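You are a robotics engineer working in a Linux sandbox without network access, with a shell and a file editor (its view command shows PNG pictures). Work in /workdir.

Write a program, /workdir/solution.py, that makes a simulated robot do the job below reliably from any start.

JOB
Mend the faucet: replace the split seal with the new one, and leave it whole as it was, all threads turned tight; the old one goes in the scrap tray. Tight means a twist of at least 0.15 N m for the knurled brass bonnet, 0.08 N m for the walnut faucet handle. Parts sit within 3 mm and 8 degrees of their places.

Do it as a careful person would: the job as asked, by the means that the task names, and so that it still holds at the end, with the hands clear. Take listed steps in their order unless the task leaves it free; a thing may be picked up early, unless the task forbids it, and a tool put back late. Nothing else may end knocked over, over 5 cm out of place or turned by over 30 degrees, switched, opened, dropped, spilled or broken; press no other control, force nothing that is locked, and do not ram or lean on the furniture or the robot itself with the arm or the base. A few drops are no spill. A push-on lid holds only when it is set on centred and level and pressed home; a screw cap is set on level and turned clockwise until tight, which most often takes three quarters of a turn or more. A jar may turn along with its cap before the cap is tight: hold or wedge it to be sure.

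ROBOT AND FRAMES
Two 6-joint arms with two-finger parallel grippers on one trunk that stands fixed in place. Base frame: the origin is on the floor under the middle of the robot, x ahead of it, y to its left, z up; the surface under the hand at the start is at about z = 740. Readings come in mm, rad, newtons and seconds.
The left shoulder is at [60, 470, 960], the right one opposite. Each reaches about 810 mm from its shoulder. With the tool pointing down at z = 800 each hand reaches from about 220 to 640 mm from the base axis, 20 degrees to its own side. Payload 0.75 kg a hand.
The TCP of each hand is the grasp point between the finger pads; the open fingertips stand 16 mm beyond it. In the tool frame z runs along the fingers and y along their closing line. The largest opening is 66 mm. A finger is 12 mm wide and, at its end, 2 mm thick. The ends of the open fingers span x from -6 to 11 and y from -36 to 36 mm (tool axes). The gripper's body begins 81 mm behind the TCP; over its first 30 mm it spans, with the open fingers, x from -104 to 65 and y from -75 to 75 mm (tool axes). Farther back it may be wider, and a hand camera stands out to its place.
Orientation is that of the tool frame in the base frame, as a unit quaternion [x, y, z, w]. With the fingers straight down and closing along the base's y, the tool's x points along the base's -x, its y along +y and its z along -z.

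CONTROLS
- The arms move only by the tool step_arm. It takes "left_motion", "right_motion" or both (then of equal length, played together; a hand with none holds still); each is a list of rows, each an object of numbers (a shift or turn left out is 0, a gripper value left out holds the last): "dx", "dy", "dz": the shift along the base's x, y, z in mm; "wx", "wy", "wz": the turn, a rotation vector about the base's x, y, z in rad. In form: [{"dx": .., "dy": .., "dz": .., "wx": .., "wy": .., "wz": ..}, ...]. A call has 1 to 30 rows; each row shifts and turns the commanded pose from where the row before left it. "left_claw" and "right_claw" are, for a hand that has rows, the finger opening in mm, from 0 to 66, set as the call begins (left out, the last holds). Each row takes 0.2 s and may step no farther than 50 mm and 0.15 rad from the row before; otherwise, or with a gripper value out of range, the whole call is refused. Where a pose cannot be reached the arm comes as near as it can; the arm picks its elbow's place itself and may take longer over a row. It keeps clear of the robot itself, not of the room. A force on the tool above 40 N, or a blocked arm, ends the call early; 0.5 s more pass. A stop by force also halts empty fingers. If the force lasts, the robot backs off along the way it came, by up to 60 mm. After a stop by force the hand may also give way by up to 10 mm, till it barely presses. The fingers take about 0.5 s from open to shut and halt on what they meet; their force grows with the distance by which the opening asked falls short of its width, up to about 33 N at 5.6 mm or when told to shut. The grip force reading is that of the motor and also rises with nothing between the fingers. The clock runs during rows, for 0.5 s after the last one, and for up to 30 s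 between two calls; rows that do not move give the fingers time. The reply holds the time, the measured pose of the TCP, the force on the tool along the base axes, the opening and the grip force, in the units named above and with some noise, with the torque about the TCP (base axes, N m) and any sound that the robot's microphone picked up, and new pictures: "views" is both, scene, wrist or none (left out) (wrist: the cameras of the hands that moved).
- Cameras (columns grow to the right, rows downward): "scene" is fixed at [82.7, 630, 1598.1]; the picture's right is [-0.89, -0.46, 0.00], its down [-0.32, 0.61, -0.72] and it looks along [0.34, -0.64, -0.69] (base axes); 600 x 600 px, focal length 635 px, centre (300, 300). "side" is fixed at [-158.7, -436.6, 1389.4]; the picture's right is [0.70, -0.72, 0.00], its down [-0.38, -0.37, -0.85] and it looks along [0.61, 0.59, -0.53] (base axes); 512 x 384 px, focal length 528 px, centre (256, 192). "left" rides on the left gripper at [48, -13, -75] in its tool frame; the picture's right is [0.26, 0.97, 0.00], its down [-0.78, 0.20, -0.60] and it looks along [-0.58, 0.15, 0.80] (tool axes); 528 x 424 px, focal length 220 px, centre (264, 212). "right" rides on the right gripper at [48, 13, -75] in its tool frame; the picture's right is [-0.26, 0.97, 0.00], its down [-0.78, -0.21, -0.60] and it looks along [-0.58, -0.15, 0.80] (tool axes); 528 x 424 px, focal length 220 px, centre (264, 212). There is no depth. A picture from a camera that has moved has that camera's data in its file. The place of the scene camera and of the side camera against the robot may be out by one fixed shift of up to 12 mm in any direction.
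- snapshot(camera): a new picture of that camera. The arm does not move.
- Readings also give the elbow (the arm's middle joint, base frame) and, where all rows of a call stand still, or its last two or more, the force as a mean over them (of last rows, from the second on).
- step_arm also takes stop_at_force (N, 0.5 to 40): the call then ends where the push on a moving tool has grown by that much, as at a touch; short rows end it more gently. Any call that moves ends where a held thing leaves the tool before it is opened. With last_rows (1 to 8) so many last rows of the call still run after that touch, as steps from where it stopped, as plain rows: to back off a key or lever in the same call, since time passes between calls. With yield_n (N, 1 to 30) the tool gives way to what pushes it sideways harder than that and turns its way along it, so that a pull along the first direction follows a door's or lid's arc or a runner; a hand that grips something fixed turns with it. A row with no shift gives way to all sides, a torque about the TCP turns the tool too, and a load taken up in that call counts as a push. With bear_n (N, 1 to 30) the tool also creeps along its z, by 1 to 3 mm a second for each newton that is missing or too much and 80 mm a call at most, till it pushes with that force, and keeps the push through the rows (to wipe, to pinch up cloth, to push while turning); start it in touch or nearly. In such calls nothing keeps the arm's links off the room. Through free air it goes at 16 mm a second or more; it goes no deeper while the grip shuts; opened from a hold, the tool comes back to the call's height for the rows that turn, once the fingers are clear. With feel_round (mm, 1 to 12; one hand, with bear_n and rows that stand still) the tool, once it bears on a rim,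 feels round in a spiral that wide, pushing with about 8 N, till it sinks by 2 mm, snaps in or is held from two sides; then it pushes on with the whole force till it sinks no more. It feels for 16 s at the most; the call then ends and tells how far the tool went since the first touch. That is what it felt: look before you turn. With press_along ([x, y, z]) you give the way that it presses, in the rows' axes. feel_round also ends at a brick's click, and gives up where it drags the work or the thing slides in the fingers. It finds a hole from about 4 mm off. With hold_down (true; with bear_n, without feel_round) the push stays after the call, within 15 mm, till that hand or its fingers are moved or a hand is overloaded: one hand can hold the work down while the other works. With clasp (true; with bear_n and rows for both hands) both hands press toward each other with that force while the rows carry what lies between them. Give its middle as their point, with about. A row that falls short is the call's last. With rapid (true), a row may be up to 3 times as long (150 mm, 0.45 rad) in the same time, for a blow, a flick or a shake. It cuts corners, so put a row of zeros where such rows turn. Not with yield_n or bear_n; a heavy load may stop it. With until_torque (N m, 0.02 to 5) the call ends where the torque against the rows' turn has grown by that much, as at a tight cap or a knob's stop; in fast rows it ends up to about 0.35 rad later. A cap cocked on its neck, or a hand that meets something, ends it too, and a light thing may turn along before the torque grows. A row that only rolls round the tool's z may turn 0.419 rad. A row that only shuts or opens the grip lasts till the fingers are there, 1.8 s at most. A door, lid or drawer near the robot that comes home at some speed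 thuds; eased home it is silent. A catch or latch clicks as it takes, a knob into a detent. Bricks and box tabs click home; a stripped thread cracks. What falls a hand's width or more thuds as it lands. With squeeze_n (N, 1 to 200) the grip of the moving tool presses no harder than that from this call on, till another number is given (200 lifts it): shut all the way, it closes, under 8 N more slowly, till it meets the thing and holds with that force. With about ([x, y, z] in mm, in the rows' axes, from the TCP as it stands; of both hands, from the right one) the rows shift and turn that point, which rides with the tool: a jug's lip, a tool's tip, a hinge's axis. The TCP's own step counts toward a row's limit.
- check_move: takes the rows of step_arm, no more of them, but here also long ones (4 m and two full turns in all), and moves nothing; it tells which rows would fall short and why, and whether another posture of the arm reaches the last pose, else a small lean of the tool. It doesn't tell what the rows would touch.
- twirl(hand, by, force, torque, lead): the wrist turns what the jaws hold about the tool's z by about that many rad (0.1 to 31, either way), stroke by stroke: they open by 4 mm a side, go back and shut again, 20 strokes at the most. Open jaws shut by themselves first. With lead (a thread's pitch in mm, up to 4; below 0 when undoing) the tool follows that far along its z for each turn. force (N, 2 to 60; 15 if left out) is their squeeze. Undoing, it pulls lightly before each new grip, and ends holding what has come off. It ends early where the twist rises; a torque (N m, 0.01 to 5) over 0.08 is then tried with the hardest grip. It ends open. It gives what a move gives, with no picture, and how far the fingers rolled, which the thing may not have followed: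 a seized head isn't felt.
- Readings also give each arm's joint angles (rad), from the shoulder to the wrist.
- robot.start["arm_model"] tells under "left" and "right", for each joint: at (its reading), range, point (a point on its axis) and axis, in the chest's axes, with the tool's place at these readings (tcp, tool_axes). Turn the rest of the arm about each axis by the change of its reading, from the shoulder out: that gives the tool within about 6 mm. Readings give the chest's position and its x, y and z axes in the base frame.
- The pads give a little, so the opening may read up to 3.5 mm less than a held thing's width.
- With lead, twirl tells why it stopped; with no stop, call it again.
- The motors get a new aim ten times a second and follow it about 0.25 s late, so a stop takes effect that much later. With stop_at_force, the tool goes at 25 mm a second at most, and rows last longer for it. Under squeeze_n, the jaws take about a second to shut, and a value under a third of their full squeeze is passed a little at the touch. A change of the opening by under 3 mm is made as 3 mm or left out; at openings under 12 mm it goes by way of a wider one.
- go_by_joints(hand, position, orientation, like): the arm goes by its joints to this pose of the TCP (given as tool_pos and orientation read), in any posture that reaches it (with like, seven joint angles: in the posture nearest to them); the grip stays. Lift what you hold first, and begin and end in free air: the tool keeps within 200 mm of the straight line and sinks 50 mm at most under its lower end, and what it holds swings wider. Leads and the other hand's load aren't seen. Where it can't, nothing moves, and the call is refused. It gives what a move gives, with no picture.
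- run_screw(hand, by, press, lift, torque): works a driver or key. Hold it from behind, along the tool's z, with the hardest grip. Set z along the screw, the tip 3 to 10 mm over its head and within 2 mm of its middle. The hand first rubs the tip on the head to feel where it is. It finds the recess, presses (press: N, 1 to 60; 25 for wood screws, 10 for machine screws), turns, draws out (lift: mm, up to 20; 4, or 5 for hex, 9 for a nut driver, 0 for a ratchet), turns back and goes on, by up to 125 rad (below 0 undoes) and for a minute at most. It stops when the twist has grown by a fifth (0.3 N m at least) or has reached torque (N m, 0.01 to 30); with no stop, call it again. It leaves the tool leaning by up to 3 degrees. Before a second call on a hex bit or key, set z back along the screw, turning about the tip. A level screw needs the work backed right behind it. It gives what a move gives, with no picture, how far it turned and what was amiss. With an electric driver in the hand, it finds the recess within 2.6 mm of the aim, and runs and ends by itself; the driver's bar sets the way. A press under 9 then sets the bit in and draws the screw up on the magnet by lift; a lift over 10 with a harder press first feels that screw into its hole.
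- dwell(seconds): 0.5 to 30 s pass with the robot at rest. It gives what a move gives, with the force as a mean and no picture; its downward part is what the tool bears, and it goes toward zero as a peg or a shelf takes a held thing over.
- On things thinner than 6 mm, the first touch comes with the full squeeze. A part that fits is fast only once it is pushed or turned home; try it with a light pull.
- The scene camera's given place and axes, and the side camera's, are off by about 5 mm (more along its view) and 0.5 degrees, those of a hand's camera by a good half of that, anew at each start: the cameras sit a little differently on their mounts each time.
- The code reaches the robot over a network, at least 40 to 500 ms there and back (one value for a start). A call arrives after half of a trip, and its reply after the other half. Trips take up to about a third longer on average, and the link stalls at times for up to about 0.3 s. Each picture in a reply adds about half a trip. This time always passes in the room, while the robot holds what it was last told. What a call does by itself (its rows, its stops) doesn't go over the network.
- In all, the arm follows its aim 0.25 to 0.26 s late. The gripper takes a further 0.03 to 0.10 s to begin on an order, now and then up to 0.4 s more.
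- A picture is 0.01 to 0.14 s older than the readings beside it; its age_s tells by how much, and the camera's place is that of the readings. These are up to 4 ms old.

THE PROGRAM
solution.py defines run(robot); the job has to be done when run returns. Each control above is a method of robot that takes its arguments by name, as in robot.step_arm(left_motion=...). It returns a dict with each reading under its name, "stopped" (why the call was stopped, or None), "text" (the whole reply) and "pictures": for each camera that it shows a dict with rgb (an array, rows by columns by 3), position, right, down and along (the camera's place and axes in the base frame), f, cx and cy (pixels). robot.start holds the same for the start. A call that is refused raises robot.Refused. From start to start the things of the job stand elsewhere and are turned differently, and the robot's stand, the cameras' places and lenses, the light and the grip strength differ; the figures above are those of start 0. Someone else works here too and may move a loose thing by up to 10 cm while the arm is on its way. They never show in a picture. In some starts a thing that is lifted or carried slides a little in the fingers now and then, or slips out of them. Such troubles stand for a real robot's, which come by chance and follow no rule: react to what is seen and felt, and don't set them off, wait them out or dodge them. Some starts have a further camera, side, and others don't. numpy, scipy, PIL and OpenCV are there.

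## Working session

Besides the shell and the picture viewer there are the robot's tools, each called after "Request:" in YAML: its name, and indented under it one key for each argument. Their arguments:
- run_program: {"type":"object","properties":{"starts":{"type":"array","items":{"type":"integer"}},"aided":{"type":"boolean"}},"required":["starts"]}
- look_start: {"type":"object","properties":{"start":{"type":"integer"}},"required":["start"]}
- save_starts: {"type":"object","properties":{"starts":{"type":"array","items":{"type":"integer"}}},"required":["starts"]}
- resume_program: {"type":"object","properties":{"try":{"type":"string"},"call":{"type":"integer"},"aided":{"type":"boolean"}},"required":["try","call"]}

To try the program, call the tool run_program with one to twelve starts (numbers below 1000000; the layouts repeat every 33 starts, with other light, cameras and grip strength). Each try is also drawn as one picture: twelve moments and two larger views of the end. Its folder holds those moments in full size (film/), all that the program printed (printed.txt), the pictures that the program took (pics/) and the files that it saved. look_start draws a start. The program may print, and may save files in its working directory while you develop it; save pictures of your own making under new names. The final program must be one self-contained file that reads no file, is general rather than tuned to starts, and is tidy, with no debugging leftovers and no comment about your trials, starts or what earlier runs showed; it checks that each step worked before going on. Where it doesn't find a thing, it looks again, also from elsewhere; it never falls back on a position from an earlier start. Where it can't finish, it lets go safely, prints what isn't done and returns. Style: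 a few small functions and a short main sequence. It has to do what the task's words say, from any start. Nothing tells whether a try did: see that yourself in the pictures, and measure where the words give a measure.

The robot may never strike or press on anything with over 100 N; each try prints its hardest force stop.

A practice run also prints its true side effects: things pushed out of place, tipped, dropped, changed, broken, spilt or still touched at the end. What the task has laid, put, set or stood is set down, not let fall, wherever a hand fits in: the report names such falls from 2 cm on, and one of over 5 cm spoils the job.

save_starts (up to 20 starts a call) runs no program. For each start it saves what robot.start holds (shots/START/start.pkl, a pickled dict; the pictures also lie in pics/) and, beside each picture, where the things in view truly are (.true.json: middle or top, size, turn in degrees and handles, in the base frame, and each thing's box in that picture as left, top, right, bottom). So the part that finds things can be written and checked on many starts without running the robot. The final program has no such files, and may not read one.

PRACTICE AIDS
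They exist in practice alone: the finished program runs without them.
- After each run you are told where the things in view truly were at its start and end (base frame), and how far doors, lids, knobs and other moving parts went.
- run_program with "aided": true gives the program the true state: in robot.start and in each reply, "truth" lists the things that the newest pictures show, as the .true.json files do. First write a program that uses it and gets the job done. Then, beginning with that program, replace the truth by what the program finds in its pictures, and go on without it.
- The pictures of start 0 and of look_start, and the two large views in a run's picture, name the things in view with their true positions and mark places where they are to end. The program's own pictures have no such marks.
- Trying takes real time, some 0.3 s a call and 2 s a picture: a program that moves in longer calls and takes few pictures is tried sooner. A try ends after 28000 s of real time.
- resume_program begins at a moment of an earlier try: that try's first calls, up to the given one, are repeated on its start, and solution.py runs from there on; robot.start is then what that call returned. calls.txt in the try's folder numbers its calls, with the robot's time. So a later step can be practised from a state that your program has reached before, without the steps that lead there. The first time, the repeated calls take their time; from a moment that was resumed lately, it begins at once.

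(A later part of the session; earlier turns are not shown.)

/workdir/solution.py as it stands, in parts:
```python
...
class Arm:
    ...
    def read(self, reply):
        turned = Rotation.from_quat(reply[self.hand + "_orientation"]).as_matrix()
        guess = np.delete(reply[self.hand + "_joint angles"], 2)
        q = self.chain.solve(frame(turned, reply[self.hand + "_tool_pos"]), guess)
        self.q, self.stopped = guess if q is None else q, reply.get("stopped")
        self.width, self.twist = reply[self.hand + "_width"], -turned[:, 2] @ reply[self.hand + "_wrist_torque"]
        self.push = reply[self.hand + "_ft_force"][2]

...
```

View /workdir/v/a.png

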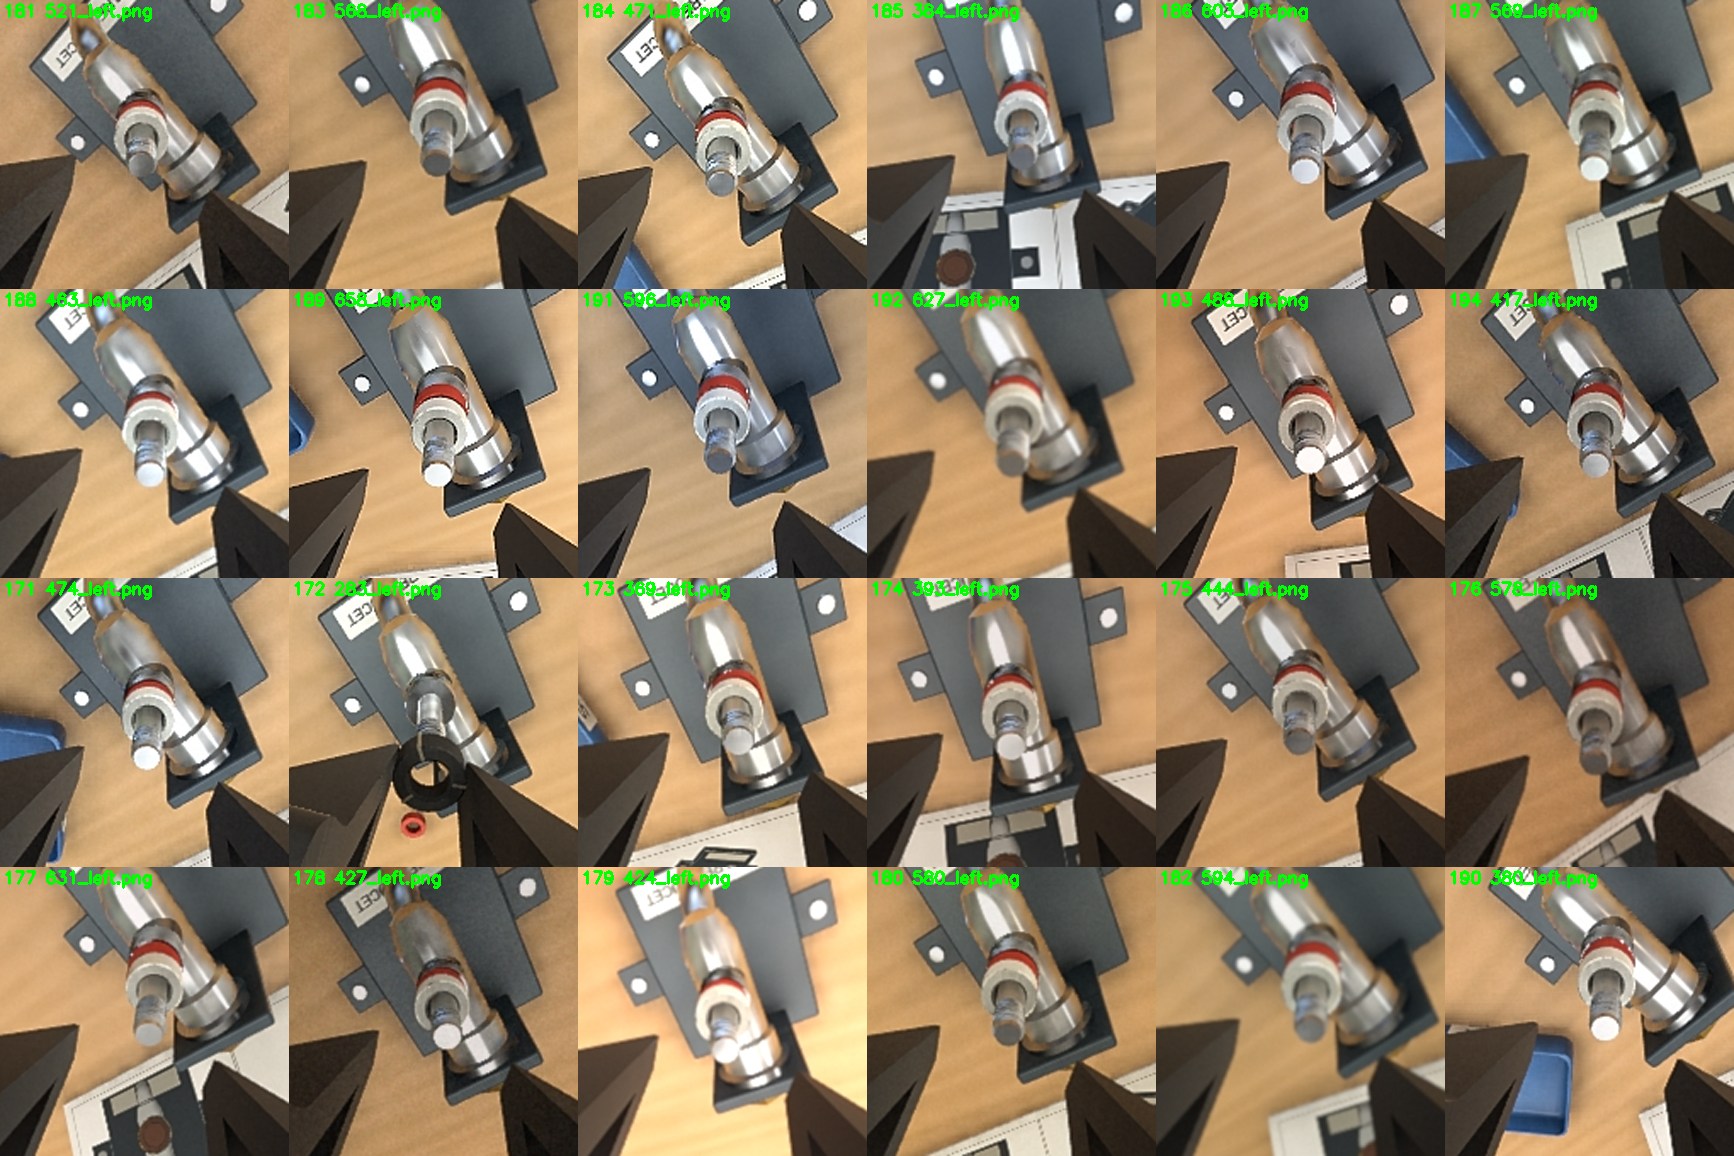

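View /workdir/v/b.png

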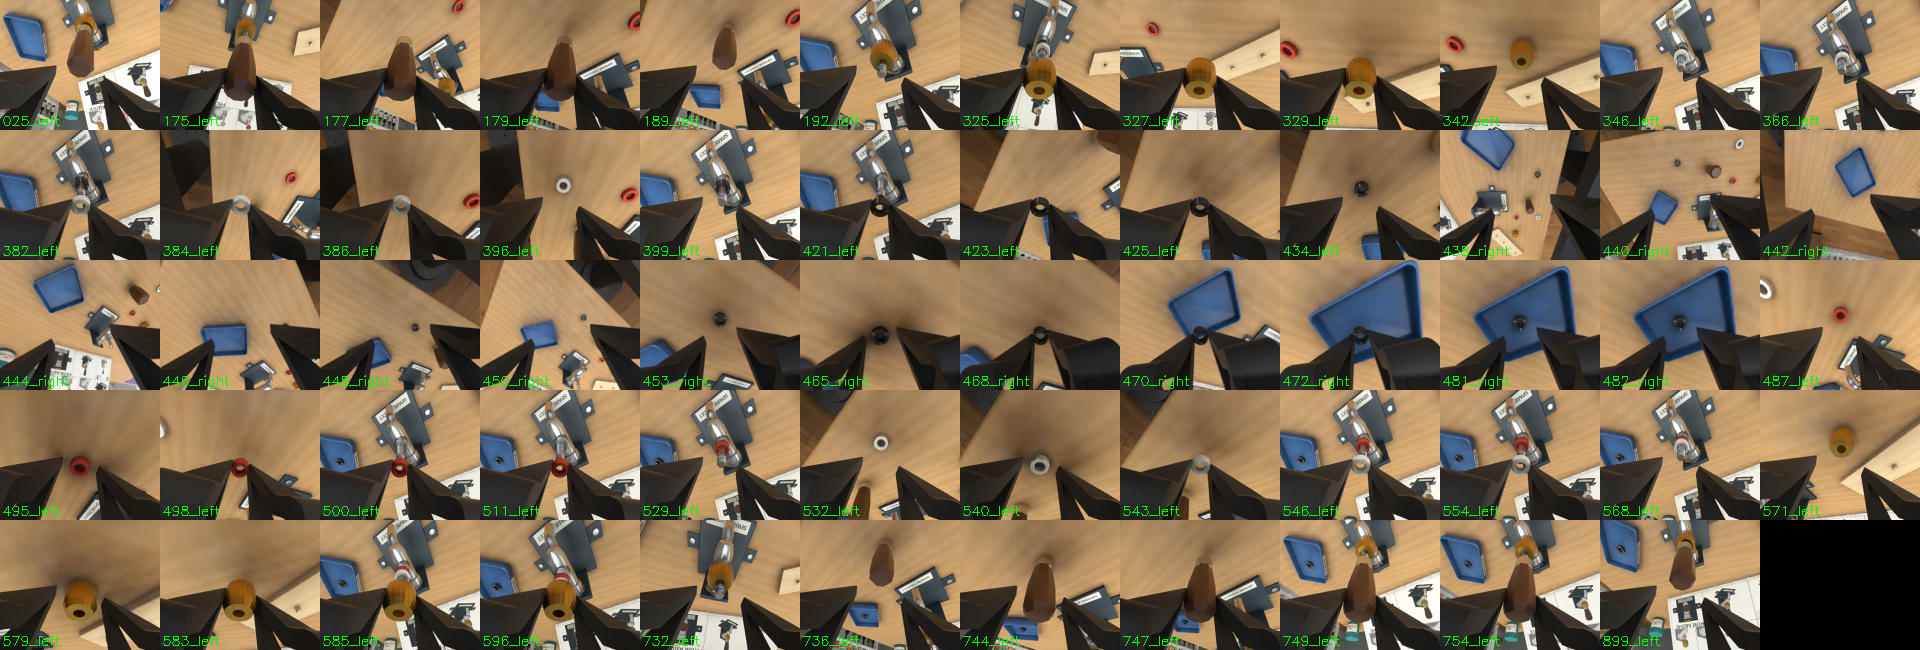

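View /workdir/v/c.png

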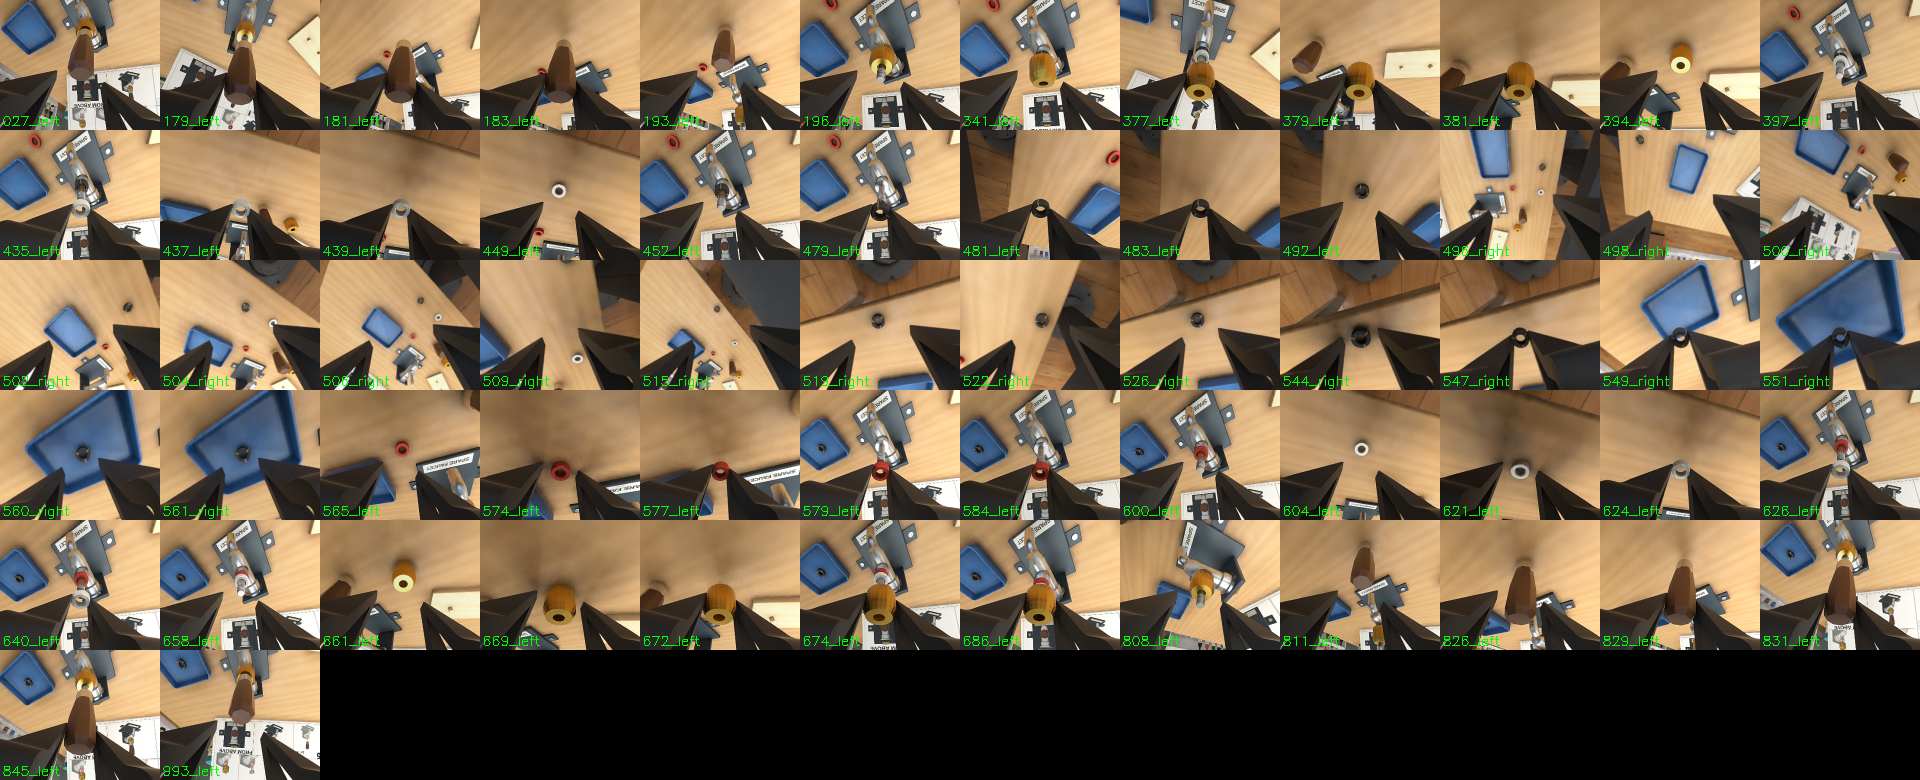

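View /workdir/v/d.png

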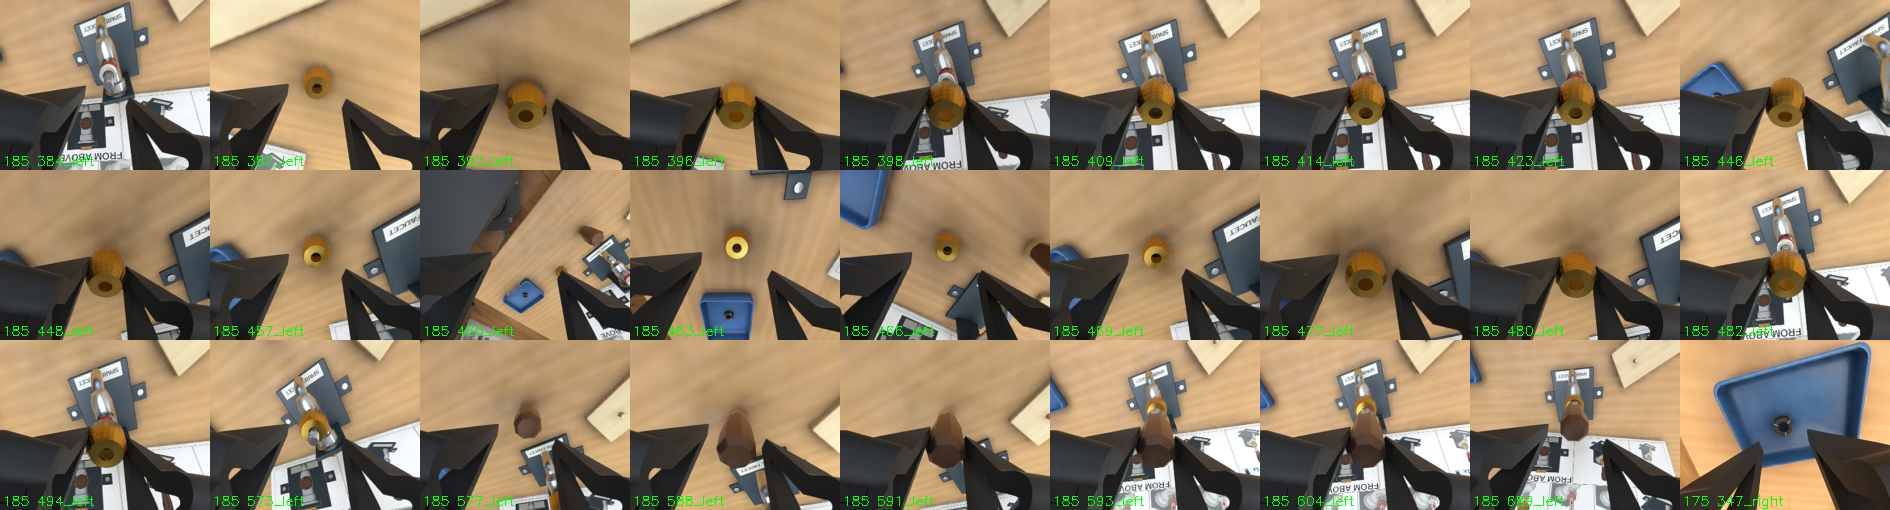

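```bash
cd /workdir && md5sum solution.py old/solution_run060.py && python3 -c "import ast;ast.parse(open('solution.py').read());print('parses')" && wc -l solution.py && grep -nE "open\(|pickle|truth|imwrite|np\.load|np\.save" solution.py; ls -d */ | head -30
```

```text
922da51a1c95bcbc9750df9150c708f4  solution.py
922da51a1c95bcbc9750df9150c708f4  old/solution_run060.py
parses
1540 solution.py
dev/
old/
pics/
runs/
shots/
src/
start0/
v/
```

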